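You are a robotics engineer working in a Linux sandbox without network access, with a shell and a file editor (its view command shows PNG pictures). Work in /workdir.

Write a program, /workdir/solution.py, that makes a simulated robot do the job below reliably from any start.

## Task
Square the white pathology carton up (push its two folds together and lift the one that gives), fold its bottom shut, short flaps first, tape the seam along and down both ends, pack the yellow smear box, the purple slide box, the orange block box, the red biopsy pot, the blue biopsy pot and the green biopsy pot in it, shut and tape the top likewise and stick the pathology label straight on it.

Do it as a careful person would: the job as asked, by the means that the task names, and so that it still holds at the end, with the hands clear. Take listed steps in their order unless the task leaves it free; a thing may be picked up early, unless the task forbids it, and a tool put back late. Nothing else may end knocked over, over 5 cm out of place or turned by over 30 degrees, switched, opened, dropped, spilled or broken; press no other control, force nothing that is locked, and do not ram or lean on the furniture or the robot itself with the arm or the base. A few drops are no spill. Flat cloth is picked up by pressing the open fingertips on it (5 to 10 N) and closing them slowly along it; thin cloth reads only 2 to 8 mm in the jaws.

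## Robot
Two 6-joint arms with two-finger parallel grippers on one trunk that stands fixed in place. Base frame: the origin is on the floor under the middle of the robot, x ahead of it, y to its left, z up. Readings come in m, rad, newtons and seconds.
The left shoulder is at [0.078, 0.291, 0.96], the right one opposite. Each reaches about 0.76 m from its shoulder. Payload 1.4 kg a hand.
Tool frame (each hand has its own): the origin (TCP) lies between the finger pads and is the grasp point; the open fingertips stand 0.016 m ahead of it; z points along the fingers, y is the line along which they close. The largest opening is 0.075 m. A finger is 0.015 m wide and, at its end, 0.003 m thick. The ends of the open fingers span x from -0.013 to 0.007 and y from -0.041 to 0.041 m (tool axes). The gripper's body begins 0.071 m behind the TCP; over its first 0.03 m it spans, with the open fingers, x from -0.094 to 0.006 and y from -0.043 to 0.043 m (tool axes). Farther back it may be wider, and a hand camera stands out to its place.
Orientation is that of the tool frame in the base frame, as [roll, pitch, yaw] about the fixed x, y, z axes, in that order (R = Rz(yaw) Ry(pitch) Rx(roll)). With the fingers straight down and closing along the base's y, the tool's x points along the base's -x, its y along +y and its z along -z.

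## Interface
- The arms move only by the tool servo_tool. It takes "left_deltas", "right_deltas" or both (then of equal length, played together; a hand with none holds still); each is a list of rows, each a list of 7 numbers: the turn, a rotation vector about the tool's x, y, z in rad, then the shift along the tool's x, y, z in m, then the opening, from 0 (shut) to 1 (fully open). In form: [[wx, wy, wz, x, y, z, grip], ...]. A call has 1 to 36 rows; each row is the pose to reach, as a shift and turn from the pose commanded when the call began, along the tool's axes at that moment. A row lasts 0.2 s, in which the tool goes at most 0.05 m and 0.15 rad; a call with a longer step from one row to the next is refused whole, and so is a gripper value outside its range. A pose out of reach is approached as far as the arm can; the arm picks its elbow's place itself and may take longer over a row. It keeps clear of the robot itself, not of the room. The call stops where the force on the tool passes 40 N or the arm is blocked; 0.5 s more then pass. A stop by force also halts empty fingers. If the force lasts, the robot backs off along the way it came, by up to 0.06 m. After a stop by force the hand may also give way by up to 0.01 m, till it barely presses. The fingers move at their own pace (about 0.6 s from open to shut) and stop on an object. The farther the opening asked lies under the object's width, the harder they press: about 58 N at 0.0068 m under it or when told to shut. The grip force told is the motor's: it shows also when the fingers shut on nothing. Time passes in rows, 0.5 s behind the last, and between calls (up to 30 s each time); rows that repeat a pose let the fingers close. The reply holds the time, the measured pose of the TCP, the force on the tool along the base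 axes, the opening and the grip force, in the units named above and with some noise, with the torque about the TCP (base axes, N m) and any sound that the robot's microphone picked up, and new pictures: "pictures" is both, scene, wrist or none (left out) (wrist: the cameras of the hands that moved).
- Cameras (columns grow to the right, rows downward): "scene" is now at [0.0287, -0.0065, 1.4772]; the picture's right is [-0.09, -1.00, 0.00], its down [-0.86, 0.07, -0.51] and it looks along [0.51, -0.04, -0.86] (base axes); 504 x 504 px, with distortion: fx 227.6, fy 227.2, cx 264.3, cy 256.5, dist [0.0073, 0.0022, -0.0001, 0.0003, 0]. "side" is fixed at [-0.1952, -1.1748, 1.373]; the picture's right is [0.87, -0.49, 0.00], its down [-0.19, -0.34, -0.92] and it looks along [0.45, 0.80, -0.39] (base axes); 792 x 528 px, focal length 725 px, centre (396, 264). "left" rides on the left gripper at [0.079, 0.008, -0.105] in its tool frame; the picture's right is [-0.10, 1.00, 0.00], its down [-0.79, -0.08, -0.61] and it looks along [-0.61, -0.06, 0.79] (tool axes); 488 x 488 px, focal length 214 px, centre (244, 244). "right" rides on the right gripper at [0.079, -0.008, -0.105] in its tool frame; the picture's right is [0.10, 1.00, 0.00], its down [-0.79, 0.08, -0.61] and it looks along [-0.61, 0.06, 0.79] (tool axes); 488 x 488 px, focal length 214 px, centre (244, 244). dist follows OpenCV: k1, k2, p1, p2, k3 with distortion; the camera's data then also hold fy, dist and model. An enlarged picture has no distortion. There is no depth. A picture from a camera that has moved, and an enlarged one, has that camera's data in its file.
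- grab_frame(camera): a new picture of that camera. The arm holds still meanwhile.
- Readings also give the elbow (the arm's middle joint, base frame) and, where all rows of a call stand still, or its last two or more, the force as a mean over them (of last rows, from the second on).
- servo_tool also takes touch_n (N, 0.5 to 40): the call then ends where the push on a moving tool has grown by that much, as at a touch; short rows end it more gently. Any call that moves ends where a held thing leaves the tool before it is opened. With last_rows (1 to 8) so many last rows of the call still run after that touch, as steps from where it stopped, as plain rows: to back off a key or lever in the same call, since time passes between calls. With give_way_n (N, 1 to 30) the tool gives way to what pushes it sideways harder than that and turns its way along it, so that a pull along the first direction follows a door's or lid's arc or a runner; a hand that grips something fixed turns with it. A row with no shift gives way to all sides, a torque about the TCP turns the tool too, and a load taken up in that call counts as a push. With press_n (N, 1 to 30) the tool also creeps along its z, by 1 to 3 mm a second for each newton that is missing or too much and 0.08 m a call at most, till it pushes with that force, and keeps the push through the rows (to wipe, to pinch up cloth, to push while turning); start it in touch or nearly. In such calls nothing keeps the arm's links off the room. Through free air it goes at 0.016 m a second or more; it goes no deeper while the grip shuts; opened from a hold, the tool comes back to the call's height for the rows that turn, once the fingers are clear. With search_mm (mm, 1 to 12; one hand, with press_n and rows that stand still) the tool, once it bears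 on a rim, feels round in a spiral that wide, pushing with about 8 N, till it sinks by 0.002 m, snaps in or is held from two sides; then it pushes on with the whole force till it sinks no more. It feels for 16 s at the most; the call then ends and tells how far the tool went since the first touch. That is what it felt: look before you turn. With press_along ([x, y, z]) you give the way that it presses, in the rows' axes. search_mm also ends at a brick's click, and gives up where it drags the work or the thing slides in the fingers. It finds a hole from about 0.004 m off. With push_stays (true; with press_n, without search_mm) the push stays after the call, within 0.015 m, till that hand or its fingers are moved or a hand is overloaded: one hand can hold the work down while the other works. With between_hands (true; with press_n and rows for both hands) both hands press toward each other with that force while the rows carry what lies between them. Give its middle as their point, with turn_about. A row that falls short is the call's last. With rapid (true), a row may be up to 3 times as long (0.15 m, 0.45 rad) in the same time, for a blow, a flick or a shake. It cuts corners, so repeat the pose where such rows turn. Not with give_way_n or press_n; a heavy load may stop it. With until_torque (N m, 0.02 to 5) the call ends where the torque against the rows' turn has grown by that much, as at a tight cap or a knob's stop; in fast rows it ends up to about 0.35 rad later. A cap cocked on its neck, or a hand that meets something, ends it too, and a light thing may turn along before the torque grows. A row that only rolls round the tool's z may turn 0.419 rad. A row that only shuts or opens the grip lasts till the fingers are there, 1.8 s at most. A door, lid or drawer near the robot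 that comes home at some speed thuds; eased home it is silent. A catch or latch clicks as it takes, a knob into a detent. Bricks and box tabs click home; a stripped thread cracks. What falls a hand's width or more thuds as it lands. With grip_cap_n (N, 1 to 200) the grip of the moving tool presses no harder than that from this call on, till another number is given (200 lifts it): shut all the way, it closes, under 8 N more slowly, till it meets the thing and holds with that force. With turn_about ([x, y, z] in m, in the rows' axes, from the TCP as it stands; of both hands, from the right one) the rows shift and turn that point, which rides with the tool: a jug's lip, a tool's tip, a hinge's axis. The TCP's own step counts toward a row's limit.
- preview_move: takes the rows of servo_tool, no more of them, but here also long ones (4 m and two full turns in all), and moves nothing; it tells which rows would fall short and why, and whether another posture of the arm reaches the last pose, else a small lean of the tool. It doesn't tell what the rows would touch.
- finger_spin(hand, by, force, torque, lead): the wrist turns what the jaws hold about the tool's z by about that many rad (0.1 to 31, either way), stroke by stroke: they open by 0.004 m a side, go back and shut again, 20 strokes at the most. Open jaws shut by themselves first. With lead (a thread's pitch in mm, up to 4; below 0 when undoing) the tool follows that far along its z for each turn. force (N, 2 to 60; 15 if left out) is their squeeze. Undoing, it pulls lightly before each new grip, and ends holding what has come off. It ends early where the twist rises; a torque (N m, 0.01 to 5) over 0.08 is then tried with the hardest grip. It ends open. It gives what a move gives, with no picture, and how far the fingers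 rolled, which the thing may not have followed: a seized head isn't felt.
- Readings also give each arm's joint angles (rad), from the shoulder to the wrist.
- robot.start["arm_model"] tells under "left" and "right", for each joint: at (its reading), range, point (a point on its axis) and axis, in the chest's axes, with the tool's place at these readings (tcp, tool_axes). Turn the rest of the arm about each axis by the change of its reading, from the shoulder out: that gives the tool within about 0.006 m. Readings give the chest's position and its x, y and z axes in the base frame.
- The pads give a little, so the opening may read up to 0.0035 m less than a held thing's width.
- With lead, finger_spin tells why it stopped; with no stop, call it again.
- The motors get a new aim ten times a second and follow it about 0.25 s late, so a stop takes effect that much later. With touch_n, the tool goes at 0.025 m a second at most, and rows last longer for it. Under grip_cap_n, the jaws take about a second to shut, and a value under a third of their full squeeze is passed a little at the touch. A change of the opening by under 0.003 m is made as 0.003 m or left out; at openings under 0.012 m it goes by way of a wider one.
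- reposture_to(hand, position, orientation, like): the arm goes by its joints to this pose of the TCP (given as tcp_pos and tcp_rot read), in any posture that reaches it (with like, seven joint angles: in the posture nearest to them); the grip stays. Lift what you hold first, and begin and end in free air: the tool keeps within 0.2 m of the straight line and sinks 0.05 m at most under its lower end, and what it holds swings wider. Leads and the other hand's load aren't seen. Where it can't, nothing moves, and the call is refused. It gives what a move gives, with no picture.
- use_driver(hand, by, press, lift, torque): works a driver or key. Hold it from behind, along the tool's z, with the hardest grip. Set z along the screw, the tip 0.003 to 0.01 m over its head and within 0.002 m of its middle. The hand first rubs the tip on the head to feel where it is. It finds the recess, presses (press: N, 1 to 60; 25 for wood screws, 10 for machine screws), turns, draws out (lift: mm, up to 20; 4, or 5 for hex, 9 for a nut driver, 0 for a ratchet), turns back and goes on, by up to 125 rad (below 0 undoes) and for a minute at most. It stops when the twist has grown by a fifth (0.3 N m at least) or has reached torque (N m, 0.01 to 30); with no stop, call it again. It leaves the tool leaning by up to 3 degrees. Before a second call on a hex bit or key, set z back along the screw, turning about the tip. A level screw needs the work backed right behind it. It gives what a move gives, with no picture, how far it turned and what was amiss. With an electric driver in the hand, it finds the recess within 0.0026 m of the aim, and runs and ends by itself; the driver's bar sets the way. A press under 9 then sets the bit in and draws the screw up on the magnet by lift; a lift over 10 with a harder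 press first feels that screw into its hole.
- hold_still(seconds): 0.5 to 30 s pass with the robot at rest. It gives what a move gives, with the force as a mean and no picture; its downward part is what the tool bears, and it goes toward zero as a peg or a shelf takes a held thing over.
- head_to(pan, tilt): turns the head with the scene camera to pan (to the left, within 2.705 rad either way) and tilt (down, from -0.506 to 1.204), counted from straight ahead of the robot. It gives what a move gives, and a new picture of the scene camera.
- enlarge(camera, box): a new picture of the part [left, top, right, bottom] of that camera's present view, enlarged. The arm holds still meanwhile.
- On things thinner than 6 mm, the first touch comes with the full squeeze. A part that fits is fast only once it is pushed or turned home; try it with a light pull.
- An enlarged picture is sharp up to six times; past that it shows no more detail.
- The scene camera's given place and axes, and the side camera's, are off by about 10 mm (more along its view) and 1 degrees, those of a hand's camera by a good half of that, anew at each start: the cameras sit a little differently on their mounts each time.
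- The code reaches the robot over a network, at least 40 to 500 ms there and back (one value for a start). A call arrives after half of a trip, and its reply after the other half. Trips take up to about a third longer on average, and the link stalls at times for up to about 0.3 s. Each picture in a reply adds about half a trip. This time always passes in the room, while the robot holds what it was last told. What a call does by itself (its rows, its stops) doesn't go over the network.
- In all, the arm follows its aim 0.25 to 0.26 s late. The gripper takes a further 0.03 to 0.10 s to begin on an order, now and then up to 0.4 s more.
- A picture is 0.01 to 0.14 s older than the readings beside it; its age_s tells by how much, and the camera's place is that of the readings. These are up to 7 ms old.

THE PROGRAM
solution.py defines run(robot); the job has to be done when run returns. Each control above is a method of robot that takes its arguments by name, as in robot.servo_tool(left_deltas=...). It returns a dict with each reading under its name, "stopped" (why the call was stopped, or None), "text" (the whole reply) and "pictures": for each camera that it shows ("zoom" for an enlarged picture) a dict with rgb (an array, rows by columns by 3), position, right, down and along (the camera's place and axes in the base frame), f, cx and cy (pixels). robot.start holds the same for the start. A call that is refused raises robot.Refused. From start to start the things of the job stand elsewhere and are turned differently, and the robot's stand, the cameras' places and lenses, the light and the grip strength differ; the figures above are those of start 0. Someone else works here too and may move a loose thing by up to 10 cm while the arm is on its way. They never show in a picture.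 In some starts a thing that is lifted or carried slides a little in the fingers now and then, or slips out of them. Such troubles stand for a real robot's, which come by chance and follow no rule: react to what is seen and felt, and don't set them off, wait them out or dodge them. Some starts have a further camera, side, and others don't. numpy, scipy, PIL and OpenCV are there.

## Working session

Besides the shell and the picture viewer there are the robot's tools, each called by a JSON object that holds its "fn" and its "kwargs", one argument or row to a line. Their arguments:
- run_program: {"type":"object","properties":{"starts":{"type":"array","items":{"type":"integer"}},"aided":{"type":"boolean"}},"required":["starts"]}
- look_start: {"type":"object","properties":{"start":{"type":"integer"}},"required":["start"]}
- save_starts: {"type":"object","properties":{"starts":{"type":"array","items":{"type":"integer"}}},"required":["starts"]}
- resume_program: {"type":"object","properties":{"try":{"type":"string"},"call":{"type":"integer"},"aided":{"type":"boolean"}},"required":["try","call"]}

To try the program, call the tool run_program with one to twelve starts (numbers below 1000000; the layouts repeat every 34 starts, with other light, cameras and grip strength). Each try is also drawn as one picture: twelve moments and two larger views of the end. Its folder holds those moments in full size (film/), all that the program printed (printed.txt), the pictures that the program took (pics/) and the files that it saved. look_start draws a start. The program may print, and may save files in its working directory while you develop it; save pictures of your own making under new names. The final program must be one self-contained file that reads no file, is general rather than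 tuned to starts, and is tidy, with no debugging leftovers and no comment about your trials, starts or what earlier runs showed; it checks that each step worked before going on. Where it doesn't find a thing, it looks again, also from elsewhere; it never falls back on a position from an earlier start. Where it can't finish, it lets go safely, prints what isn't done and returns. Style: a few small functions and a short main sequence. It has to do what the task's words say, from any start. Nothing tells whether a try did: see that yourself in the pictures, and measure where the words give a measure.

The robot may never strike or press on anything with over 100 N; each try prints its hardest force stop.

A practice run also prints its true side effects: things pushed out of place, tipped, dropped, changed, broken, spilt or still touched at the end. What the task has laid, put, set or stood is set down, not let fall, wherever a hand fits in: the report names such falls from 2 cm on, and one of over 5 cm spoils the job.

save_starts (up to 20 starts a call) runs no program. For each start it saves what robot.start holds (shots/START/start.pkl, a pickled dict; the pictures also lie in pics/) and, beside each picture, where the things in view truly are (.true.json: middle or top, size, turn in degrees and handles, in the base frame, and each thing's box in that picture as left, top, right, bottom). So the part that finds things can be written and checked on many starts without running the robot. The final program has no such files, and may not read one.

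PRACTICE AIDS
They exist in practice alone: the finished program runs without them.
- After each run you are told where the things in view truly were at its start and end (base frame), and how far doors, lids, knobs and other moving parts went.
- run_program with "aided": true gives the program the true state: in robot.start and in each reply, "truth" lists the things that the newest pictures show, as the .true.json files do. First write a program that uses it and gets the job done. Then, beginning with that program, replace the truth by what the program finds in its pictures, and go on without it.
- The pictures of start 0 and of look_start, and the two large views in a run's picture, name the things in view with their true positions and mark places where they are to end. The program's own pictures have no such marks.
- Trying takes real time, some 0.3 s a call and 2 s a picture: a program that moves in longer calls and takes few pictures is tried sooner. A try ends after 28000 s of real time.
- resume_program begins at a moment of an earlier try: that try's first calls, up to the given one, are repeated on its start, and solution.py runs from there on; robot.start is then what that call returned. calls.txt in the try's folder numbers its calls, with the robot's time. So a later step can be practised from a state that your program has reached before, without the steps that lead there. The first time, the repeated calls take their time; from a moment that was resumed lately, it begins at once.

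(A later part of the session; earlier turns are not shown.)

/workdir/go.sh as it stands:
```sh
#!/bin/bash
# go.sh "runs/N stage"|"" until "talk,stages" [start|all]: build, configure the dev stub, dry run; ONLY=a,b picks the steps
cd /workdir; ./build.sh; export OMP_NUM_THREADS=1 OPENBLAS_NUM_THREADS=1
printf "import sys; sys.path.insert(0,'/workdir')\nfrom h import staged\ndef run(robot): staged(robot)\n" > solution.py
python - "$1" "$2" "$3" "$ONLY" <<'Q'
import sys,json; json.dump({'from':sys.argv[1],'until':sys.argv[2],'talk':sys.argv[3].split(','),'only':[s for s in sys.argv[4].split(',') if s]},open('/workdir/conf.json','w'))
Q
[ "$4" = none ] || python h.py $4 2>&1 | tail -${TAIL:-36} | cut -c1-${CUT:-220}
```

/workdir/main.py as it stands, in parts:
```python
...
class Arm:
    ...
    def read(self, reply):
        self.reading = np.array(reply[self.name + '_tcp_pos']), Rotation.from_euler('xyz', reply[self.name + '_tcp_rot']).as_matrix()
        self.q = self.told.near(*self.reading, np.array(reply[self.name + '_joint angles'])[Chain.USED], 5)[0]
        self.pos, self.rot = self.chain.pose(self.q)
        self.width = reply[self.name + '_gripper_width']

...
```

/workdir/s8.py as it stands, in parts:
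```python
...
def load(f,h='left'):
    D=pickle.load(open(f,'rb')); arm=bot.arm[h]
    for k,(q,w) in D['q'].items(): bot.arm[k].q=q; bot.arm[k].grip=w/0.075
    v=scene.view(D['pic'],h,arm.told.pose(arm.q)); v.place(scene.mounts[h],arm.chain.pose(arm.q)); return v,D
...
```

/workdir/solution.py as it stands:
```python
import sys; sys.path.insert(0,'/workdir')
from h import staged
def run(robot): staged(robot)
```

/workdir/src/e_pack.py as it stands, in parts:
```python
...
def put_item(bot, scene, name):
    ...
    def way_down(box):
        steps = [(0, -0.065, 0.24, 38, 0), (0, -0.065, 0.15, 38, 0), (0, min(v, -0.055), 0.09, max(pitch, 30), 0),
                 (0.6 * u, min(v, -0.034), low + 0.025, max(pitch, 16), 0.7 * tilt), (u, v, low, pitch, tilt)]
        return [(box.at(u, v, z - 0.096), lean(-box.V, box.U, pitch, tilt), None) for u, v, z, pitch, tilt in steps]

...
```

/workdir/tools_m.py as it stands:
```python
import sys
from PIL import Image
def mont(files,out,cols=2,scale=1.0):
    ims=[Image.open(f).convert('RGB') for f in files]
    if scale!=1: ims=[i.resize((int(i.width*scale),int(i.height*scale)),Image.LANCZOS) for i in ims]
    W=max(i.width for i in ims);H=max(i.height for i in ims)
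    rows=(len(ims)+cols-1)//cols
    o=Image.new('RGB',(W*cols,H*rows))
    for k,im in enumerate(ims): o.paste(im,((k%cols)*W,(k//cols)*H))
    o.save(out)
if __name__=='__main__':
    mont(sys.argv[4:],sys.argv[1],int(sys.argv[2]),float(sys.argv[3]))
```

```bash
cd /workdir; python - <<'E'
s=open('src/e_pack.py').read()
s=s.replace("""(0, min(v, -0.055), 0.09, max(pitch, 30), 0),
                 (0.6 * u, min(v, -0.034), low + 0.025, max(pitch, 16), 0.7 * tilt), (u, v, low, pitch, tilt)]""","""(0, min(v, -0.052), 0.1, max(pitch + 6, 33), 0),
                 (0.6 * u, min(v, -0.04), 0.056, max(pitch + 6, 27), 0.7 * tilt), (u, v, low, pitch, tilt)]""")
open('src/e_pack.py','w').write(s)
E
cat src/d_tape.py; ./go.sh "runs/096_start31 pack" gunback "tape2" 31
```

```text
# ---------------------------------------------------------------- the tape

GRIPPED = np.diag([1., -1, -1])
DOWN = np.diag([-1., 1, -1])
ROLLER = np.array([0.2345, -0.034, 0])


def gun_shape(place, axes):
    """Spheres that cover the tape gun, for a tool that is at place on its handle with these axes."""
    roll = [((0.126 + 0.04 * cosd(a), 0.025 + 0.04 * sind(a), z) for z in (-0.015, 0.015)) for a in range(0, 360, 45)]
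    shape = beads(((-0.05, 0, 0), (0.07, 0, 0), 0.015), ((0.2345, -0.034, -0.016), (0.2345, -0.034, 0.016), 0.013),
                  ((0.07, 0, -0.023), (0.23, -0.03, -0.023), 0.006), *[(*ends, 0.014) for ends in roll])
    return np.column_stack([(shape[:, :3] - [place, 0, 0]) @ axes, shape[:, 3]])


def on_handle(gun, place, axes, up=0):
    """The right hand's pose on the handle of the lying gun."""
    return gun.at(place, 0, up), gun.axes @ axes


def take_gun(bot, scene, place, axes):
    arm = bot.arm['right']
    arm.tip = np.zeros(3)
    gun = approach(bot, scene.find_gun, lambda gun: {'right': (*on_handle(gun, place, axes, 0.05), 0.9)}, lambda: scene.close_up('right', gun_wire, scene.gun))
    bot.go('right', *on_handle(gun, place, axes), speed=0.06)
    bot.settle('right')
    bot.go('right', grip=0, rest=4, grip_cap_n=200)
    del bot.things['gun'], bot.things['handle']
    arm.take(4.1, np.array([0.117 - place, 0.01, 0]) @ axes, gun_shape(place, axes))
    bot.go('right', *on_handle(gun, place, axes, 0.035), speed=0.08)


def lay_gun(bot, scene, place, axes, gun):
    arm = bot.arm['right']
    arm.tip = np.zeros(3)
    p, R = on_handle(gun, place, axes)
    bot.travel('right', p + 0.035 * Z, R, speed=0.15)
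    bot.settle('right')
    bot.go('right', p + 0.003 * Z, speed=0.05)
    arm.drop()
    bot.move({'right': [(p,), (p,), (p, R, 0.8), (p,), (p,), (p + 0.06 * Z,)]})
    scene.expect_gun(gun)


def gun_rest(bot, scene):
    """A free place where the hand can take the gun either way round."""
    arm = bot.arm['right']
    radius, facing, roll = grid(np.arange(0.24, 0.45, 0.02), np.arange(-90, 50, 3), [-104, -90, -76, 76, 90, 104]).T
    places = np.column_stack([arm.chain.points[0, :2] + radius[:, None] * np.column_stack([cosd(facing), sind(facing)]), facing + roll])
    points = np.vstack([patch(0.06, 0.055) + [0.13, 0.025, 0], patch(0.04, 0.025) + [0.21, -0.025, 0], patch(0.06, 0.025)]) + (TABLE + 0.025) * Z
    work = [scene.spot(pose, 0.0765, 0.1115).block(0.085, 0.125, 0, 1) for pose in (FOLDING, TAPING)]
    room = scene.room(poses_spread(places, points), np.arange(len(points)) < 81, [scene.box.block(0.08, 0.115, -1, 1), *work])
    cost = 10 * (0.045 - room).clip(0) + 0.2 * np.linalg.norm(places[:, :2] - scene.home.top[:2], axis=1)
    for values in places[cost.argsort()[:300]]:
        gun = Pose(values, values[2], TABLE + 0.029)
        postures = [arm.chain.solve(*on_handle(gun, 0.035, axes, up)) for axes in (DOWN, GRIPPED) for up in (0, 0.06)]
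        if all(q is not None and arm.chain.slack(q) > 0.08 and bot.clearance('right', q, 0.9, ('table', 'gun', 'handle')) > 0.015 for q in postures):
            dev('rest', gun.values, room[(places == values).all(1)][0])
            return gun
    raise Trouble('there is no room to turn the tape gun')


def turn_gun(bot, scene):
    """Lay the gun so that the hand can take it the other way round, which the wrist needs for taping."""
    scene.rest = gun_rest(bot, scene)
    take_gun(bot, scene, 0.03, DOWN)
    lay_gun(bot, scene, 0.03, DOWN, scene.rest)


def return_gun(bot, scene):
    take_gun(bot, scene, 0.03, DOWN)
    lay_gun(bot, scene, 0.03, DOWN, scene.home)


def roll_along(bot, stops, into, force, drag=NO_PUSH):
    """Roll the tape on along a face through the stops (p, R), at the depth that is felt."""
    arm = bot.arm['right']
    for p, R in stops:
        bot.go('right', p + into * ((arm.goal - p) @ into), R, push=force * into + drag, speed=0.04, rest=0)
        arm.learn(into)
        dev('roll', arm.at - p)
        if abs((arm.goal - p) @ into) > 0.022:
            raise Trouble('the roller lost the carton')


def tape(bot, scene):
    """Run one strip up the right end, along the seam and down the left end, and cut it."""
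    left, right = bot.arm['left'], bot.arm['right']
    bot.park('right')
    box = hold_shut(bot, scene)
    take_gun(bot, scene, 0.05, GRIPPED)
    U, V = box.U, box.V
    right.tip, lie = GRIPPED @ (ROLLER - [0.05, 0, 0]), GRIPPED

    def gun(tilt):
        return np.column_stack([-Z, -V, -U]) @ yawed(tilt) @ lie.T

    def at(v, z):
        return box.at(0, v, z)

    bot.travel('right', box.at(-0.1, -0.17, -0.01), gun(-25), speed=0.18)
    middle, lie = scene.sight_gun(0.05, GRIPPED)
    right.tip, lie = middle + lie @ ROLLER, GRIPPED @ turn(turn_of(GRIPPED @ lie) / 2)
    dev('roller')
    bot.go('right', at(-0.155, -0.047), gun(-25), speed=0.1)
    bot.settle('right', tries=3)
    bot.go('right', at(-0.128, -0.05), speed=0.04)
    roll_along(bot, [(at(-0.125, z), gun(-25)) for z in (-0.05, -0.04, -0.03, -0.02, -0.01)], V, 7)
    p = right.goal
    bot.move({'right': [(p + 0.01 * Z, None, None, 4 * V), (p + 0.02 * Z, None, None, V), (p + 0.028 * Z + 0.008 * V, None, None, NO_PUSH),
                        (p + 0.025 * Z + 0.022 * V,)]}, speed=0.03)
    roll_along(bot, [(at(-0.098, 0.014), gun(-25))], -Z, 3)
    roll_along(bot, [(at(v, 0.014), gun(-25)) for v in (-0.096, -0.08, -0.06, -0.04, -0.02)], -Z, 8)
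    askew = box.moved(0, 0, 0, -18)
    bot.move({'left': [(None, None, None, NO_PUSH), (left.goal + 0.025 * Z,), (box.at(0.063, 0.05, 0.03), lean(-askew.V, askew.U, 48, -40), 0),
                       (box.at(0.063, 0.05, 0.015),)]}, speed=0.08)
    bot.settle('left')
    bot.move({'left': [(box.at(0.063, 0.05, 0.003),), (None, None, None, -18 * Z)]}, speed=0.04)
    dev('beside')
    roll_along(bot, [(at(v, 0.014), gun(tilt)) for v, tilt in ((0, -20), (0.02, -10), (0.04, 0), (0.06, 15), (0.08, 28), (0.098, 38))], -Z, 8)
    p = right.goal
    bot.move({'right': [(p + 0.008 * V, None, None, -3 * Z), (p + 0.02 * V, None, None, NO_PUSH), (p + 0.036 * V - 0.006 * Z, gun(46))]}, speed=0.03)
    bot.track([{'right': (p + 0.034 * V - 0.032 * Z, gun(50), None, NO_PUSH)}], speed=0.03, within=0.003, most=3)
    dev('roll', right.at - right.goal)
    dev('say', right.push, (p - box.top) @ box.axes)
    down = (right.goal - box.top)[2]
    bot.go('left', push=4 * V - 18 * Z)
    roll_along(bot, [(at(0.125, down), gun(50))], -V, 2, -1.5 * Z)
    roll_along(bot, [(at(0.125, down - z), gun(50)) for z in (0, 0.01, 0.02, 0.03, 0.04)], -V, 6, -1.5 * Z)
    dev('rolled')
    for tilt in (42, 34, 26, 18):
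        bot.go('right', R=gun(tilt), push=-4 * V, spin=0.3)
        dev('cut', tilt)
        if bot.heard('snap'):
            break
    bot.move({'right': [(None, None, None, NO_PUSH), (right.goal + 0.02 * V, gun(42)), (right.goal + 0.02 * V + 0.1 * Z, gun(20))]}, speed=0.08)
    dev('taped')
    scene.expect_box(box, 0, [90] * 4)
    bot.move({'left': [(None, None, None, NO_PUSH), (left.goal + 0.04 * (Z + U),)]})
    bot.park('left')
    lay_gun(bot, scene, 0.05, GRIPPED, scene.rest)
== shorts2 lgap=0.036@fold_sho:1156 lslack=0.664@plough:1135 rgap=-0.007@plough:1135 rslack=0.522@plough:1139 detour=1.1@plough:1132 0.5s
== shift2 lgap=0.164@let_go:1183 lslack=0.815@pinch:1176 0.1s
== longs2 lgap=0.021@fold_lon:1213 lslack=0.237@fold_lon:1216 rgap=0.055@fold_lon:1212 rslack=0.63@fold_lon:1215 0.2s
== tape2 detour=1.0@hold_shu:1234 lgap=0.05@tape:1408 lslack=0.547@tape:1420 rgap=0.028@roll_alo:1360 rslack=0.211@roll_alo:1360 0.5s
== gunback rgap=0.048@lay_gun:1320 rslack=0.777@lay_gun:1322 0.1s
```

{"fn": "resume_program", "kwargs": {
  "try": "runs/096_start31",
  "call": 639,
  "aided": true
}}

```text
start 31: the program ran to its end; ended at 1549 s after 213 calls; force stops 0; side effects: none; picture: runs/097_start31/film.png
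truly, at the start (base frame, m): white pathology carton middle [0.418, -0.034, 0.742], turned -77.0 degrees; yellow smear box middle [0.347, 0.215, 0.755], turned 24.0 degrees; white pathology carton inside top [0.375, -0.044, 0.818], turned -77.0 degrees; purple slide box middle [0.283, 0.373, 0.759], turned 25.0 degrees; orange block box middle [0.315, 0.294, 0.761], turned 18.0 degrees; red biopsy pot middle [0.371, 0.408, 0.765], turned 22.0 degrees; blue biopsy pot middle [0.403, 0.33, 0.765], turned 22.0 degrees; green biopsy pot middle [0.435, 0.251, 0.765], turned 22.0 degrees; pathology label middle [0.34, -0.571, 0.815], turned -72.0 degrees; specimen tray middle [0.352, 0.309, 0.746], turned 22.0 degrees; white pathology carton left bottom flap middle [0.328, -0.019, 0.748], turned to 0.0 degrees (shut 90.0, open 0.0); white pathology carton front bottom flap middle [0.332, -0.054, 0.742], turned to 0.0 degrees (shut 90.0, open 0.0); white pathology carton left wall middle [0.41, 0.0, 0.748], turned to 2.0 degrees (shut 90.0, open 0.0); white pathology carton back bottom flap middle [0.366, -0.2, 0.751], turned to 0.0 degrees (shut 90.0, open 0.0); white pathology carton back wall middle [0.453, -0.18, 0.751], turned to 178.0 degrees (shut 90.0, open 0.0); white pathology carton left top flap middle [0.493, 0.02, 0.748], turned to 0.0 degrees (shut 90.0, open 0.0)
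truly, at the end (base frame, m): white pathology carton middle [0.475, -0.092, 0.792], turned 147.0 degrees; yellow smear box middle [0.501, -0.059, 0.756], turned 146.0 degrees; white pathology carton inside top [0.517, -0.028, 0.748], turned 147.0 degrees; purple slide box middle [0.542, 0.005, 0.761], turned 149.0 degrees; orange block box middle [0.436, -0.009, 0.764], turned 145.0 degrees; red biopsy pot middle [0.484, 0.037, 0.768], turned 168.0 degrees; blue biopsy pot middle [0.601, -0.022, 0.767], turned -39.0 degrees; green biopsy pot middle [0.565, -0.072, 0.768], turned -22.0 degrees; pathology label middle [0.34, -0.571, 0.815], turned -72.0 degrees; red tape gun middle [0.378, -0.38, 0.769], turned -8.0 degrees; label feeder middle [0.365, -0.564, 0.777], turned -72.0 degrees; pink patient top middle [0.607, -0.603, 0.784], its own corners (two of the hem, then the upper outer ends) [[0.616, -0.697, 0.744], [0.588, -0.593, 0.742], [0.736, -0.684, 0.752], [0.548, -0.672, 0.741]], the middle of its top edge [0.64, -0.493, 0.744], 12% lying open; white pathology carton front top flap middle [0.496, -0.06, 0.843], turned to 90.2 degrees (shut 90.0, open 0.0); specimen tray middle [0.352, 0.309, 0.746], turned 22.0 degrees; white pathology carton front bottom flap middle [0.496, -0.06, 0.742], turned to 90.0 degrees (shut 90.0, open 0.0); white pathology carton left top flap middle [0.577, -0.068, 0.839], turned to 90.0 degrees (shut 90.0, open 0.0)
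truly, parts that move: white pathology carton left bottom flap turns from 90 (shut) to 0 (open) degrees: 0 at the start, 0 to 89.9 on the way, 89.7 at the end; white pathology carton front bottom flap turns from 90 (shut) to 0 (open) degrees: 0 at the start, 0 to 90.2 on the way, 90 at the end; white pathology carton left wall turns from 90 (shut) to 0 (open) degrees: 2 at the start, 2 to 88.9 on the way, 88.9 at the end; white pathology carton back bottom flap turns from 90 (shut) to 0 (open) degrees: 0 at the start, 0 to 90.1 on the way, 90 at the end; white pathology carton back wall turns from 90 (shut) to 0 (open) degrees: 178 at the start, 91 to 178 on the way, 91.1 at the end; white pathology carton left top flap turns from 90 (shut) to 0 (open) degrees: 0 at the start, -4.3 to 130 on the way, 90 at the end; disinfectant spray trigger turns from 0 (shut) to 22 (open) degrees: -0 at the start, -0 to -0 on the way, -0 at the end; white pathology carton front top flap turns from 90 (shut) to 0 (open) degrees: -0.4 at the start, -1.3 to 90.3 on the way, 90.2 at the end
== shorts2 694 == shift2 709 == longs2 750    14 held  bbf=90 btf=90 bw=91 fbf=90 ftf=90 rtf=90 rw=89 [0.475, -0.092, 0.792] 147.0 90 l[-8 -1 -9] r[-1 4 -8]
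   fit 16 tape gun 0.82/150 [326 -376 57] 
   fit 17 close 0.92/148 [323 -376 57 -7] 
   fit 18 held 0.82/68 [3 0 2 -13 -10 -1] 
   true-model H, C, roller [0 -1 5] [0 1 5] [1 5 5]
[-5 -3 -33][2 -1 10]rip,[1 -2 -3][0 -2 -12][-2 -2 -1]rip[-5 7 -4]rip[-1 0 -6][3 -7 -6][1 -5 -6]rip[-1 0 -6]rip[1 -1 -7]rip   20 beside  btf=90 bw=91 ftf=90 ltf=90 rtf=90 rw=89 [0.475, -0.092, 0.792] 147.0 90 l[-3 0 -2] r[0 1 0]
[-3 3 -6]rip[-4 6 -6]rip[1 1 -5]rip[0 1 -4]rip[2 0 -2]rip[-2 -1 -2]rip[-1 -1 -4]   [-2.054 -0.144 -2.039] [-0.     0.098  0.012]
[-5 -5 0][0 -17 -6]rip[3 -18 2][7 -19 5]rip[4 -19 1]snap[2 -19 2]rip   21 rolled rip bbf=90 btf=90 bw=91 ftf=90 rtf=90 rw=89 [0.475, -0.092, 0.792] 147.0 90 l[-6 0 -3] r[1 1 2]
   22 cut 42 snap bbf=90 btf=90 bw=91 ftf=90 rtf=90 rw=89 [0.475, -0.092, 0.792] 147.0 90 l[-6 0 -3] r[0 3 0]
   23 taped  bbf=90 btf=90 bw=91 ftf=90 rtf=90 rw=89 [0.475, -0.092, 0.792] 147.0 90 l[-6 0 -3] r[2 -3 3]
== tape2 835
== gunback 852
```

```bash
cd /workdir; python tools_m.py v/a.png 2 1.0 runs/097_start31/p021_rolled.png runs/097_start31/p022_cut.png runs/097_start31/p023_taped.png runs/097_start31/p020_beside.png; cat src/b_scene.py
```

```text
# ---------------------------------------------------------------- the things

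NO_PANELS = np.zeros((0, 4, 3))
FAR, LEFT, NEAR, RIGHT = range(4)
UPTURNED, UPRIGHT, LYING = TABLE + 0.177, TABLE + 0.1025, TABLE + 0.153
ITEMS = {'yellow smear box': (50, (0.08, 0.04, 0.022)), 'purple slide box': (270, (0.082, 0.034, 0.03)),
         'orange block box': (23, (0.062, 0.046, 0.034)), 'red biopsy pot': (0, (0.042, 0.042, 0.042)),
         'blue biopsy pot': (218, (0.042, 0.042, 0.042)), 'green biopsy pot': (138, (0.042, 0.042, 0.042))}


class Pose:
    """A place with level axes U and V, turned by angle."""

    def __init__(self, centre, angle, height):
        self.top, self.angle = np.r_[centre[:2], height], angle
        self.axes = yawed(angle)
        self.U, self.V, _ = self.axes.T

    @property
    def values(self):
        return np.r_[self.top[:2], self.angle]

    def at(self, u, v, z):
        return self.top + self.axes @ (u, v, z)

    def moved(self, u, v, z=0, angle=0):
        return Pose(self.at(u, v, 0), self.angle + angle, self.top[2] + z)

    def raised(self, height):
        return Pose(self.top, self.angle, height)

    def off(self, other):
        return np.linalg.norm(self.top - other.top) + 0.002 * abs(wrap(self.angle - other.angle))

    def block(self, u, v, low, high):
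        return self.at(0, 0, (low + high) / 2), self.axes, np.array([u, v, (high - low) / 2])

    def spread(self, points):
        return self.top + np.asarray(points) @ self.axes.T


def grid(*lines):
    return np.stack(np.meshgrid(*lines), -1).reshape(-1, len(lines))


def patch(u, v, z=0):
    return grid(np.linspace(-u, u, 9), np.linspace(-v, v, 9), [z])


def poses_spread(places, points):
    """The points as they lie for each of many places (x, y, angle)."""
    return places[:, None] * [1, 1, 0] + points @ turn(np.radians(-places[:, 2:]) * Z)


def placed(values, height, segments, panels=NO_PANELS):
    pose = Pose(values, values[2], height)
    return pose.spread(segments), pose.spread(panels)


def flat_wire(values):
    """The upper flaps of the flat carton: U runs from its bottom flaps to its top flaps, V along its walls."""
    flaps = [[(0.054 * s, v, 0.0125), (0.1265 * s, v, 0.0125), (0.1265 * s, w, z), (0.054 * s, w, z)]
             for s in (-1, 1) for v, w, z in ((0.038, 0.183, 0.0075), (0.032, -0.183, 0.0125))]
    return placed(values, TABLE, np.vstack([outline(flap)[:3] for flap in flaps]))


def finger_wire():
    """The open fingers' outline as their own camera sees it, in the tool's axes."""
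    inner = [(-0.04, 0.0388, -0.0245), (-0.0108, 0.0388, 0.016), (0.005, 0.0388, 0.016)]
    outer = [(0.005, 0.0409, 0.016), (0.006, 0.045, -0.0115), (0.006, 0.0525, -0.03)]
    finger = np.vstack([outline(inner)[:2], outline(outer)[:2]])
    return np.vstack([finger, finger * [1, -1, 1]]), NO_PANELS


def carton_wire(values, height):
    """The squared carton, from its rim's middle (its upper wall's when it lies, open end to the robot), skew and four flap angles."""
    skew, flaps = values[3], values[4:]
    rim = rectangle((0, 0, 0), 0.0765 * np.array([cosd(skew), sind(skew), 0]), (0, 0.1115, 0))[[1, 2, 3, 0]]
    drop = (0.177 if height == LYING else height - TABLE) * Z
    panels = []
    for a, b, angle in zip(rim, np.roll(rim, -1, 0), flaps):
        run = unit(b - a)
        out = 0.076 * (cosd(angle) * Z + sind(angle) * np.cross(Z, run))
        panels += [[a + 0.003 * run, a + 0.003 * run + out, b - 0.003 * run + out, b - 0.003 * run], [a, a - drop, b - drop, b]]
    panels = np.array(panels)
    if height == LYING:
        panels = (panels - rim[:2].mean(0) + 0.0505 * Z) @ turn([0, np.pi / 2, 0]) + 0.0765 * (cosd(skew) - 1) * Z
    return placed(values, height, outline(*panels), panels)


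def item_wire(values, size):
    top = rectangle((0, 0, 0), (size[0] / 2, 0, 0), (0, size[1] / 2, 0))
    if size[0] == size[1]:
        rings = [circle(-z * Z, r, count=16) for z, r in ((0, 0.021), (0.011, 0.021), (0.042, 0.0195))]
        inside = [rectangle(-0.021 * Z, 0.0205 * yawed(a)[0], 0.021 * Z) for a in (0, 45, 90, 135)]
        return placed(values * [1, 1, 0], TABLE + 0.004 + size[2], outline(*rings), inside)
    panels = np.array([top] + [[a, b, b - size[2] * Z, a - size[2] * Z] for a, b in outline(top)])
    return placed(values, TABLE + 0.004 + size[2], outline(*panels), panels)


def gun_wire(values):
    """The tape gun, from the middle of its handle: U points to the roller, and the roll is on the side of V."""
    rings = [circle(np.array([0.128, 0.026, 0.028]), r) for r in (0.054, 0.037)] + [circle(np.array([0.235, -0.034, 0.028]), 0.012, count=8)]
    return placed(values, TABLE + 0.029, outline(rectangle((0.007, 0, 0.013), (0.0645, 0, 0), (0, 0.0105, 0)), *rings))


def held_gun_wire():
    """The tape gun from any side, in its own axes: the roll, its hub, the handle and the tape that runs to the roller."""
    roll, handle = circle(np.array([0.128, 0.026, 0]), 0.055, count=20), rectangle((0.007, 0, 0), (0.0645, 0, 0), (0, 0.0105, 0))
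    sides = np.array([[a - z * Z, b - z * Z, b + z * Z, a + z * Z] for ring, z in ((roll, 0.024), (handle, 0.014)) for a, b in outline(ring)])
    tape = rectangle((0.18, -0.037, 0), (0.05, -0.009, 0), 0.024 * Z)
    hub = circle(np.array([0.128, 0.026, 0.025]), 0.037)
    return np.vstack([outline(roll - 0.024 * Z, roll + 0.024 * Z, hub, *sides[-4:]), outline(tape)[::2]]), sides


def label_wire(values):
    """The label, whose free end points against U, and the top of its feeder."""
    label = rectangle((0, 0, 0), (0.057, 0, 0), (0, 0.038, 0))
    return placed(values, TABLE + 0.075, np.vstack([outline(label), outline(rectangle((0.029, 0, 0), (0.055, 0, 0), (0, 0.059, 0)))[:3]]))


def hued(rgb, hue, within=14, least=0.42):
    h, s, v = np.moveaxis(cv2.cvtColor(rgb.reshape(1, -1, 3) / 255, cv2.COLOR_RGB2HSV).reshape(rgb.shape), -1, 0)
    return (np.abs(wrap(h - hue)) < within) & (s > least) & (v > 0.18)


def pale(rgb):
    """Pixels of the carton's colour."""
    return (rgb.min(-1) > 0.84 * rgb.max(-1)) & (rgb[..., 0] > 0.94 * rgb[..., 1]) & (rgb.max(-1) > 95)


class Scene:
    """What the head camera shows, and where the things were last seen."""
    CELL = 0.004
    GRID = np.stack(np.meshgrid(np.arange(0.1, 1.0, CELL), np.arange(-0.85, 0.85, CELL), [0], indexing='ij'), -1)[:, :, 0]

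    def __init__(self, bot):
        self.bot = bot
        self.mounts, self.gains = ({camera: np.full(size, value) for camera in ('scene', *HANDS)} for size, value in ((6, 0.0), (3, 1.0)))
        self.box = self.gun = self.label = None
        self.items = {}

    def view(self, picture, camera='scene', carrier=BASE):
        blind = np.vstack([np.column_stack(arm.body(arm.q)) + [0, 0, 0, 0.004 if h == camera else 0.01] for h, arm in self.bot.arm.items()])
        return View(dict(picture, rgb=picture['rgb'] * self.gains[camera]), self.mounts[camera], blind, carrier)

    def hand_view(self, h):
        arm = self.bot.arm[h]
        view = self.view(self.bot.call('grab_frame', camera=h)['pictures'][h], h, arm.reading)
        view.place(self.mounts[h], (arm.pos, arm.rot))
        return view

    def look(self, point, size, pan=None):
        """An enlarged picture of so many metres round a point."""
        way = np.asarray(point) - [0, 0, 1.48]
        tilt = min(1.2, np.arctan2(-way[2], np.hypot(*way[:2]) - 0.03))
        whole = self.view(self.bot.call('head_to', pan=float(np.radians(bearing(way)) if pan is None else pan), tilt=float(tilt))['pictures']['scene'])
        half = min(size / 2 / whole.pixel_size(point), len(whole.rgb) / 2 - 1)
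        middle = np.clip(whole.project(np.array(point)), half, len(whole.rgb) - half)
        box = np.r_[middle - half, middle + half].astype(int).tolist()
        return self.view(self.bot.call('enlarge', camera='scene', box=box)['pictures']['zoom'])

    def plan(self, view, z):
        """The picture as seen from above, for things of this height."""
        return view.sample(view.rgb, view.project(self.GRID + z * Z), cv2.BORDER_CONSTANT)

    def cells(self, points):
        return np.round((points[..., :2] - self.GRID[0, 0, :2]) / self.CELL).astype(np.int32)

    def depth(self, mask):
        """How deep each cell lies in the mask."""
        inner, outer = (cv2.distanceTransform(m.astype(np.uint8), cv2.DIST_L2, 5) for m in (mask > 0, mask == 0))
        return self.CELL * (inner - outer)

    def room(self, points, firm, avoid):
        """How far the points keep from what stands on the table and from the blocks to avoid; the firm ones also from its edge."""
        i, j = np.moveaxis(np.clip(self.cells(points), 0, np.array(self.free.shape) - 1), -1, 0)
        gaps = [self.free[i, j], self.inside[i, j] + np.where(firm, 0.04, 1), *(distance(points, block) for block in avoid)]
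        return np.min(gaps, axis=(0, -1))

    def lack(self, places, u, v):
        """For places (x, y, angle) of a rectangle on the table, how much room is wanting."""
        points = poses_spread(places, patch(u, v, TABLE + 0.025))
        gun = [self.bot.things[name] for name in ('gun', 'handle') if name in self.bot.things]
        return (0.04 - self.room(points, True, gun)).clip(0)

    def spot(self, wanted, u, v, swing=0):
        """The pose next to the wanted one that has room for a rectangle."""
        line = np.arange(-0.15, 0.151, 0.01)
        offsets = grid(line, line, np.arange(-swing, swing + 1, 5))
        cost = np.linalg.norm(offsets * [1, 1, 0.002], axis=1) + 8 * self.lack(wanted.values + offsets, u, v)
        values = wanted.values + offsets[cost.argmin()]
        return Pose(values, values[2], wanted.top[2])

    def calibrate(self):
        """Find how the head camera sits on its mount from the outline of the robot's own platform, and its colour cast."""
        views = [self.look([0.1, y, 0.85], 0.9, pan) for y, pan in ((0.25, 1.3), (-0.25, -1.3), (0, 0))]

        def platform(mount):
            for view in views:
                view.place(mount)
            return outline(rectangle((0.0426, 0, 0.854), (0.1216, 0, 0), (0, 0.4354, 0))), NO_PANELS

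        self.mounts['scene'], seen, found = fit(platform, np.zeros(6), [0.02] * 3 + [0.03] * 3, views, (24, 16, 10, 6, 3, 3))
        if found.sum() < 0.5 * seen.sum():
            raise Trouble('the head camera cannot be calibrated')
        middle = self.plan(views[-1], TABLE)[70:150, 100:320]
        self.gains['scene'] = np.array([137, 168, 157]) / np.median(middle[hued(middle, 145, 45, 0.09)], 0)

    def lookouts(self, h, flat):
        """Tool poses of all kinds from which a hand's camera sees the flat carton."""
        arm, chance, postures = self.bot.arm[h], np.random.default_rng(0), []
        for yaw, pitch, tilt, far in chance.uniform((-100, -5, -35, 0.24), (100, 55, 35, 0.34), (300, 4)):
            R = lean(*yawed(yaw).T[:2], pitch, tilt)
            q = arm.chain.solve(flat.top - R @ (far * np.array([-0.4, 0, 0.92]) + [0.079, 0, -0.105]), R)
            if q is not None and arm.chain.slack(q) > 0.1 and self.bot.clearance(h, q, 1) > 0.04:
                postures.append(q)
        chosen = postures[:1]
        while len(chosen) < 8:
            chosen.append(max(postures, key=lambda q: np.linalg.norm(chosen - q, axis=1).min()))
        return [arm.chain.pose(q) for q in sorted(chosen, key=lambda q: q[5])]

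    def calibrate_hand(self, h):
        """Find the offsets of an arm's joints from its camera's pictures of the flat carton and of its own fingers."""
        arm = self.bot.arm[h]
        for _ in range(3):
            flat, shots = self.box, []
            for p, R in self.lookouts(h, flat):
                self.bot.travel(h, p, R, 1)
                shots.append((self.hand_view(h), arm.q))
            self.bot.park()
            bare, values = copy.copy(shots[0][0]), np.zeros(9)
            bare.blind = beads()

            def fingers(shift):
                bare.place(np.r_[shift, values[6:]])
                return finger_wire()

            def carton(values):
                for view, q in shots:
                    view.place(np.r_[shift, values[6:]], arm.told.pose(q + values[:6]))
                return flat_wire(flat.values)

            for _ in range(2):
                shift = fit(fingers, np.zeros(3), [0.005] * 3, [bare], (16, 10, 6, 4, 3))[0]
                values, seen, found = fit(carton, np.zeros(9), [0.03] * 6 + [0.008] * 3, [view for view, _ in shots], (24, 16, 10, 6, 4, 3))
            dev('hand', h, shots, shift, values, found.sum() / seen.sum())
            if self.find_flat().off(flat) < 0.006 and found.sum() > 0.55 * seen.sum():
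                arm.correct(values[:6])
                self.mounts[h] = np.r_[shift, values[6:]]
                white = np.median(bare.rgb[bare.rgb.sum(-1) > np.percentile(bare.rgb.sum(-1), 97)], 0)
                self.gains[h] = white.mean() / white
                return
        raise Trouble(f'the {h} arm cannot be calibrated')

    def patches(self, mask, size):
        """The middles of the patches on the table that fill a square of this size best."""
        fill = cv2.blur((mask & self.table).astype(np.float32), (round(size / self.CELL) | 1,) * 2)
        fill = cv2.GaussianBlur(fill, (0, 0), 1.5)
        for _ in range(3):
            middle = self.GRID.reshape(-1, 3)[fill.argmax()]
            if fill.max() > 0.15:
                yield middle[:2]
            fill[np.linalg.norm(self.GRID - middle, axis=-1) < size + 0.03] = 0

    def close_up(self, h, wire, pose):
        """A thing's pose as this arm has it, from the hand's own camera; None if it is not there."""
        view = self.hand_view(h)

        def raised(values):
            return [part + values[3] * Z for part in wire(values[:3])]

        fits = [fit(raised, view.search(raised, np.r_[pose.values, up], 0.016, 3), [0.008, 0.008, 3, 0.008], [view], (9, 6, 4, 3)) for up in (-0.008, 0, 0.008)]
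        values, seen, found = max(fits, key=lambda result: 2 * result[2].sum() - result[1].sum())
        dev('fit', 'close', view, raised, values, seen, found)
        if found.sum() > 0.72 * (seen.sum() + 4) and abs(values[3]) < 0.022:
            return Pose(values, values[2], pose.top[2] + values[3])

    def locate(self, name, wire, size, last, hints, proves, spread=()):
        """Fit a wire model where the thing was last; else at the hints from a wide picture, then again with the hands aside."""
        def guesses():
            if last is not None:
                yield last
            for pan in (0, -0.5, 0.5):
                view = self.look([0.45, 0, TABLE], 1.6, pan)
                for hint in hints(view):
                    yield view.search(wire, *hint)
                self.bot.park()

        for guess in guesses():
            view = self.look(wire(guess)[0].mean((0, 1)), size)
            values, seen, found = fit(wire, view.search(wire, guess, 0.028, 9), [0.01, 0.01, 4, *spread], [view], (7, 4, 3))
            dev("fit", name, view, wire, values, seen, found)
            values = proves(view, values, found.sum() / (seen.sum() + 4))
            if values is not None:
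                return values
        raise Trouble(f'the {name} is not seen')

    def find_flat(self):
        def hints(view):
            plan = self.plan(view, TABLE)
            return [(np.r_[p, 0], 0.06, 90) for p in self.patches(pale(plan) & (plan.max(-1) > 140) & self.near, 0.25)]

        def proves(view, values, share):
            ways = [values, values + [0, 0, 180]]
            slots = [view.sample(view.tone, view.project(flat_wire(way)[0][::3].reshape(2, 4, 3).mean(1))).sum() for way in ways]
            return ways[np.argmin(slots)] if share > 0.65 else None

        values = self.locate('flat carton', flat_wire, 0.55, self.box and self.box.values, hints, proves)
        return self.expect_box(Pose(values, wrap(values[2]), TABLE))

    def find_box(self, *doubtful):
        """The squared carton, with its skew and the angles of its flaps; the doubtful flaps are looked for at every angle."""
        height = self.box.top[2]
        guess = np.r_[self.box.values, self.skew, self.flaps]

        def wire(values):
            return carton_wire(values, height)

        def proves(view, values, share):
            for k in 4 + np.array(doubtful if share > 0.6 else range(-1, 4), int):
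                tried, part = (np.arange(-36, 37, 2), slice(None)) if k == 3 else (np.arange(-18, 110, 3), slice(8 * k - 32, 8 * k - 29))
                scores = [view.support(*wire(np.r_[values[:k], a, values[k + 1:]]), part) for a in tried]
                values[k] = tried[np.argmax((np.array(scores) + 3) * (1 + (k > 3) * np.exp(-((tried - guess[k]) / 12) ** 2)))]
            values, seen, found = fit(wire, values, [0.005, 0.005, 2, 2, 3, 3, 3, 3], [view], (4, 3))
            dev("fit", "carton2", view, wire, values, seen, found)
            return values if found.sum() > 0.6 * (seen.sum() + 10) else None

        values = self.locate('carton', wire, 0.46, guess, lambda view: [(guess, 0.13, 45)], proves, (3, 6, 6, 6, 6))
        return self.expect_box(Pose(values, values[2], height), values[3], values[4:])

    def box_close_up(self, h):
        return self.close_up(h, lambda values: carton_wire(np.r_[values, self.skew, self.flaps], self.box.top[2]), self.box)

    def expect_box(self, box, skew=0, flaps=(0, 0, 0, 0)):
        self.box, self.skew, self.flaps = box, skew, np.array(flaps, float)
        standing = 0.08, 0.113, -0.18, 0.004 + 0.076 * cosd(min(flaps))
        self.bot.things['carton'] = box.block(*{TABLE: (0.127, 0.186, 0, 0.012), LYING: (0.127, 0.113, -0.16, 0.003)}.get(box.top[2], standing))
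        return box

    def expect_flap(self, flap, angle):
        self.flaps[flap] = angle
        self.expect_box(self.box, self.skew, self.flaps)

    def find_gun(self):
        def hints(view):
            hubs = self.patches(hued(self.plan(view, TABLE + 0.057), 0), 0.06)
            return [(np.r_[hub - (yawed(a) @ [0.128, 0.026, 0])[:2], a], 0.05, 24) for hub in list(hubs)[:1]
                    for a in [max(range(-180, 180, 6), key=lambda a: self.coloured(view, Pose(hub, a, TABLE + 0.04).moved(-0.12, -0.026), 0.06, 0.008, 0))]]

        def proves(view, values, share):
            return values if share > 0.6 and self.coloured(view, Pose(values, values[2], TABLE + 0.042), 0.05, 0.006, 0) > 0.4 else None

        values = self.locate('tape gun', gun_wire, 0.42, self.gun and self.gun.values, hints, proves)
        return self.expect_gun(Pose(values, values[2], TABLE + 0.029))

    def sight_gun(self, place, axes):
        """Where the middle of the held gun's handle is in the tool's axes, and how the gun's axes lie in them."""
        arm = self.bot.arm['right']

        def hold(values):
            lie = axes.T @ turn(values[3:])
            return axes.T @ values[:3] - place * lie[:, 0], lie

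        def wire(values):
            middle, lie = hold(values)
            return [arm.pos + (middle + part @ lie.T) @ arm.rot.T for part in held_gun_wire()]

        view = self.look(wire(np.zeros(6))[0].mean((0, 1)), 0.4)
        fits = [fit(wire, (0, 0, 0, 0, droop, 0), [0.005, 0.002, 0.003, 0.015, 0.06, 0.02], [view], (14, 9, 6, 4, 3)) for droop in (0, 0.07, 0.14, 0.21)]
        values, seen, found = max(fits, key=lambda result: result[2].sum())
        dev('fit', 'held', view, wire, values, seen, found)
        if found.sum() < 0.5 * (seen.sum() + 4):
            raise Trouble('the tape gun is not in the hand')
        return hold(values)

    def expect_gun(self, gun):
        self.gun = gun
        self.bot.things['gun'] = gun.moved(0.16, 0.016).block(0.088, 0.063, -0.03, 0.03)
        self.bot.things['handle'] = gun.block(0.07, 0.011, -0.03, 0.015)
        return gun

    def find_label(self):
        def hints(view):
            return [(np.r_[p, 0], 0.08, 180) for p in self.patches(self.plan(view, TABLE + 0.06).max(-1) < 80, 0.15)]

        values = self.locate('label', label_wire, 0.42, self.label and self.label.values, hints, lambda view, values, share: values if share > 0.65 else None)
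        return self.expect_label(Pose(values, values[2], TABLE + 0.075))

    def expect_label(self, label):
        self.label, self.bot.things['feeder'] = label, label.moved(0.025, 0).block(0.06, 0.06, -0.075, 0)
        return label

    def find_item(self, name):
        hue, size = ITEMS[name]
        top, last = TABLE + 0.004 + size[2], self.items.get(name)

        def hints(view):
            mask = hued(self.plan(view, top), hue, 11 + hue / 20, 0.35 if hue in (0, 138) else 0.2) & self.near
            mask &= distance(self.GRID + top * Z, self.gun.moved(0.09, 0.016).block(0.155, 0.063, -1, 1)) > 0.02
            return [(np.r_[p, 0], 0.024, 90 * (size[0] > size[1])) for p in self.patches(mask, size[1] + 0.01)]

        def proves(view, values, share):
            return values if share > 0.52 and self.coloured(view, Pose(values, values[2], top), 0.45 * size[0], 0.45 * size[1], hue) > 0.25 else None

        values = self.locate(name, lambda values: item_wire(values, size), 0.36, last and last.values, hints, proves)
        return self.expect_item(name, Pose(values, values[2] * (size[0] > size[1]), top))

    def expect_item(self, name, item):
        size = ITEMS[name][1]
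        self.items[name], self.bot.things[name] = item, item.block(size[0] / 2, size[1] / 2, -size[2], 0)
        return item

    def coloured(self, view, pose, u, v, hue):
        """How much of what shows of a level rectangle has this hue."""
        points = pose.spread(patch(u, v))
        seen = view.shows(points)
        return hued(view.sample(view.rgb, view.project(points)), hue, 11 + hue / 20, 0.35 if hue in (0, 138) else 0.12)[seen].sum() / (seen.sum() + 4)

    def survey(self):
        """Find the table, the things of the job, and what else stands on it."""
        view = self.look([0.45, 0, TABLE], 1.8, 0)
        plan = self.plan(view, TABLE)
        green = cv2.morphologyEx((hued(plan, 155, 28, 0.1) & ~hued(plan, 155, 28, 0.4)).astype(np.uint8), cv2.MORPH_OPEN, np.ones((3, 3)))
        parts = cv2.connectedComponents(green)[1]
        green = (parts == 1 + np.bincount(parts.ravel())[1:].argmax()).astype(np.uint8)
        self.table = cv2.fillConvexPoly(np.zeros_like(green), cv2.convexHull(cv2.findNonZero(green)), 1) > 0
        self.near = self.GRID[..., 0] < 0.72
        self.find_flat()
        self.home = self.find_gun()
        self.find_label()
        for name in ITEMS:
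            self.find_item(name)
        for name in ('carton', 'gun', 'handle'):
            centre, axes, half = self.bot.things[name]
            corners = centre + (np.array(list(np.ndindex(2, 2, 2))) * 2 - 1) * (half + 0.012) @ axes.T
            cv2.fillConvexPoly(green, cv2.convexHull(self.cells(view.on_level(view.project(corners), TABLE))[:, ::-1].copy()), 1)
        self.free = self.depth(cv2.morphologyEx(green, cv2.MORPH_CLOSE, np.ones((3, 3))) | ~self.table)
        self.inside = self.depth(self.table)
```

View /workdir/v/a.png

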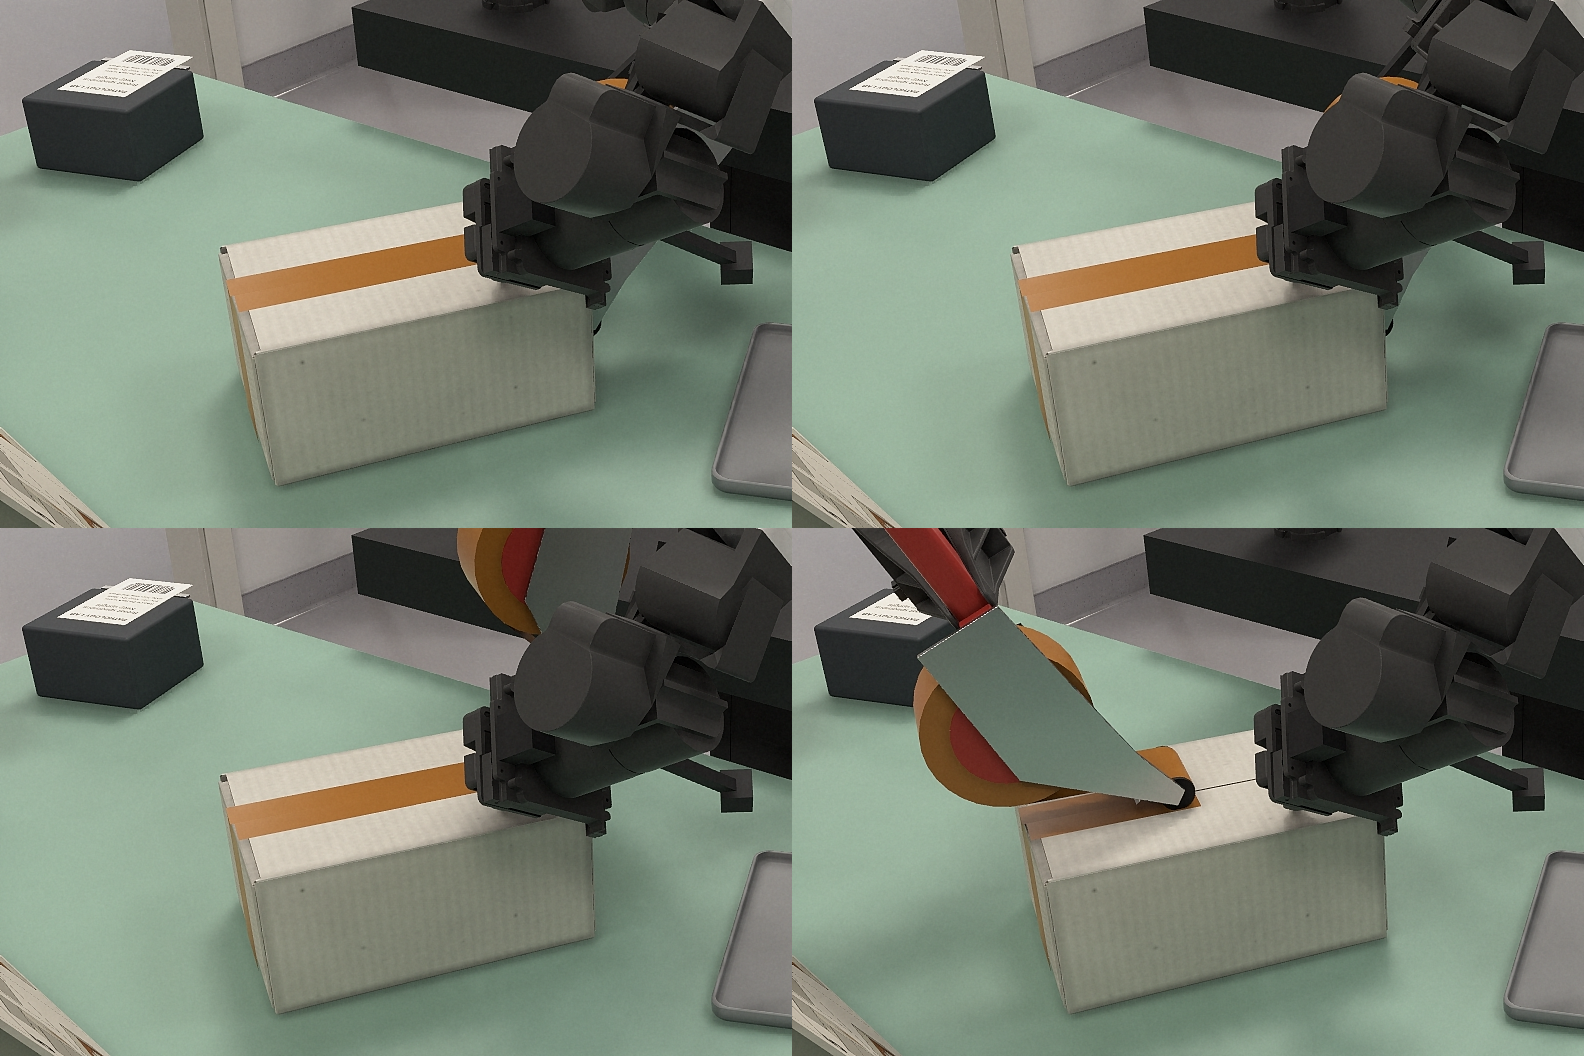

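```bash
cd /workdir; ls v pics | head -60; python - <<'E'
import json,glob
for f in sorted(glob.glob('shots/31/pics/*.true.json'))[:4]:
    for t in json.load(open(f)) if isinstance(json.load(open(f)),list) else json.load(open(f)).get('things',[]):
        if 'label' in t['name']: print(f, t)
E
```

```text
pics:

v:
a.png
b.png
shots/31/pics/000_left.true.json {'name': 'pathology label', 'centre': [0.34, -0.571, 0.815], 'size': [0.076, 0.114, 0.0], 'yaw': -72.0, 'tilt': 0, 'foot_top_z': [0.814, 0.816]}
shots/31/pics/000_right.true.json {'name': 'pathology label', 'centre': [0.34, -0.571, 0.815], 'size': [0.076, 0.114, 0.0], 'yaw': -72.0, 'tilt': 0, 'foot_top_z': [0.814, 0.816]}
shots/31/pics/000_scene.true.json {'name': 'pathology label', 'centre': [0.34, -0.571, 0.815], 'size': [0.076, 0.114, 0.0], 'yaw': -72.0, 'tilt': 0, 'foot_top_z': [0.814, 0.816]}
shots/31/pics/000_side.true.json {'name': 'pathology label', 'centre': [0.34, -0.571, 0.815], 'size': [0.076, 0.114, 0.0], 'yaw': -72.0, 'tilt': 0, 'foot_top_z': [0.814, 0.816], 'box': [114, 191, 176, 213]}
```

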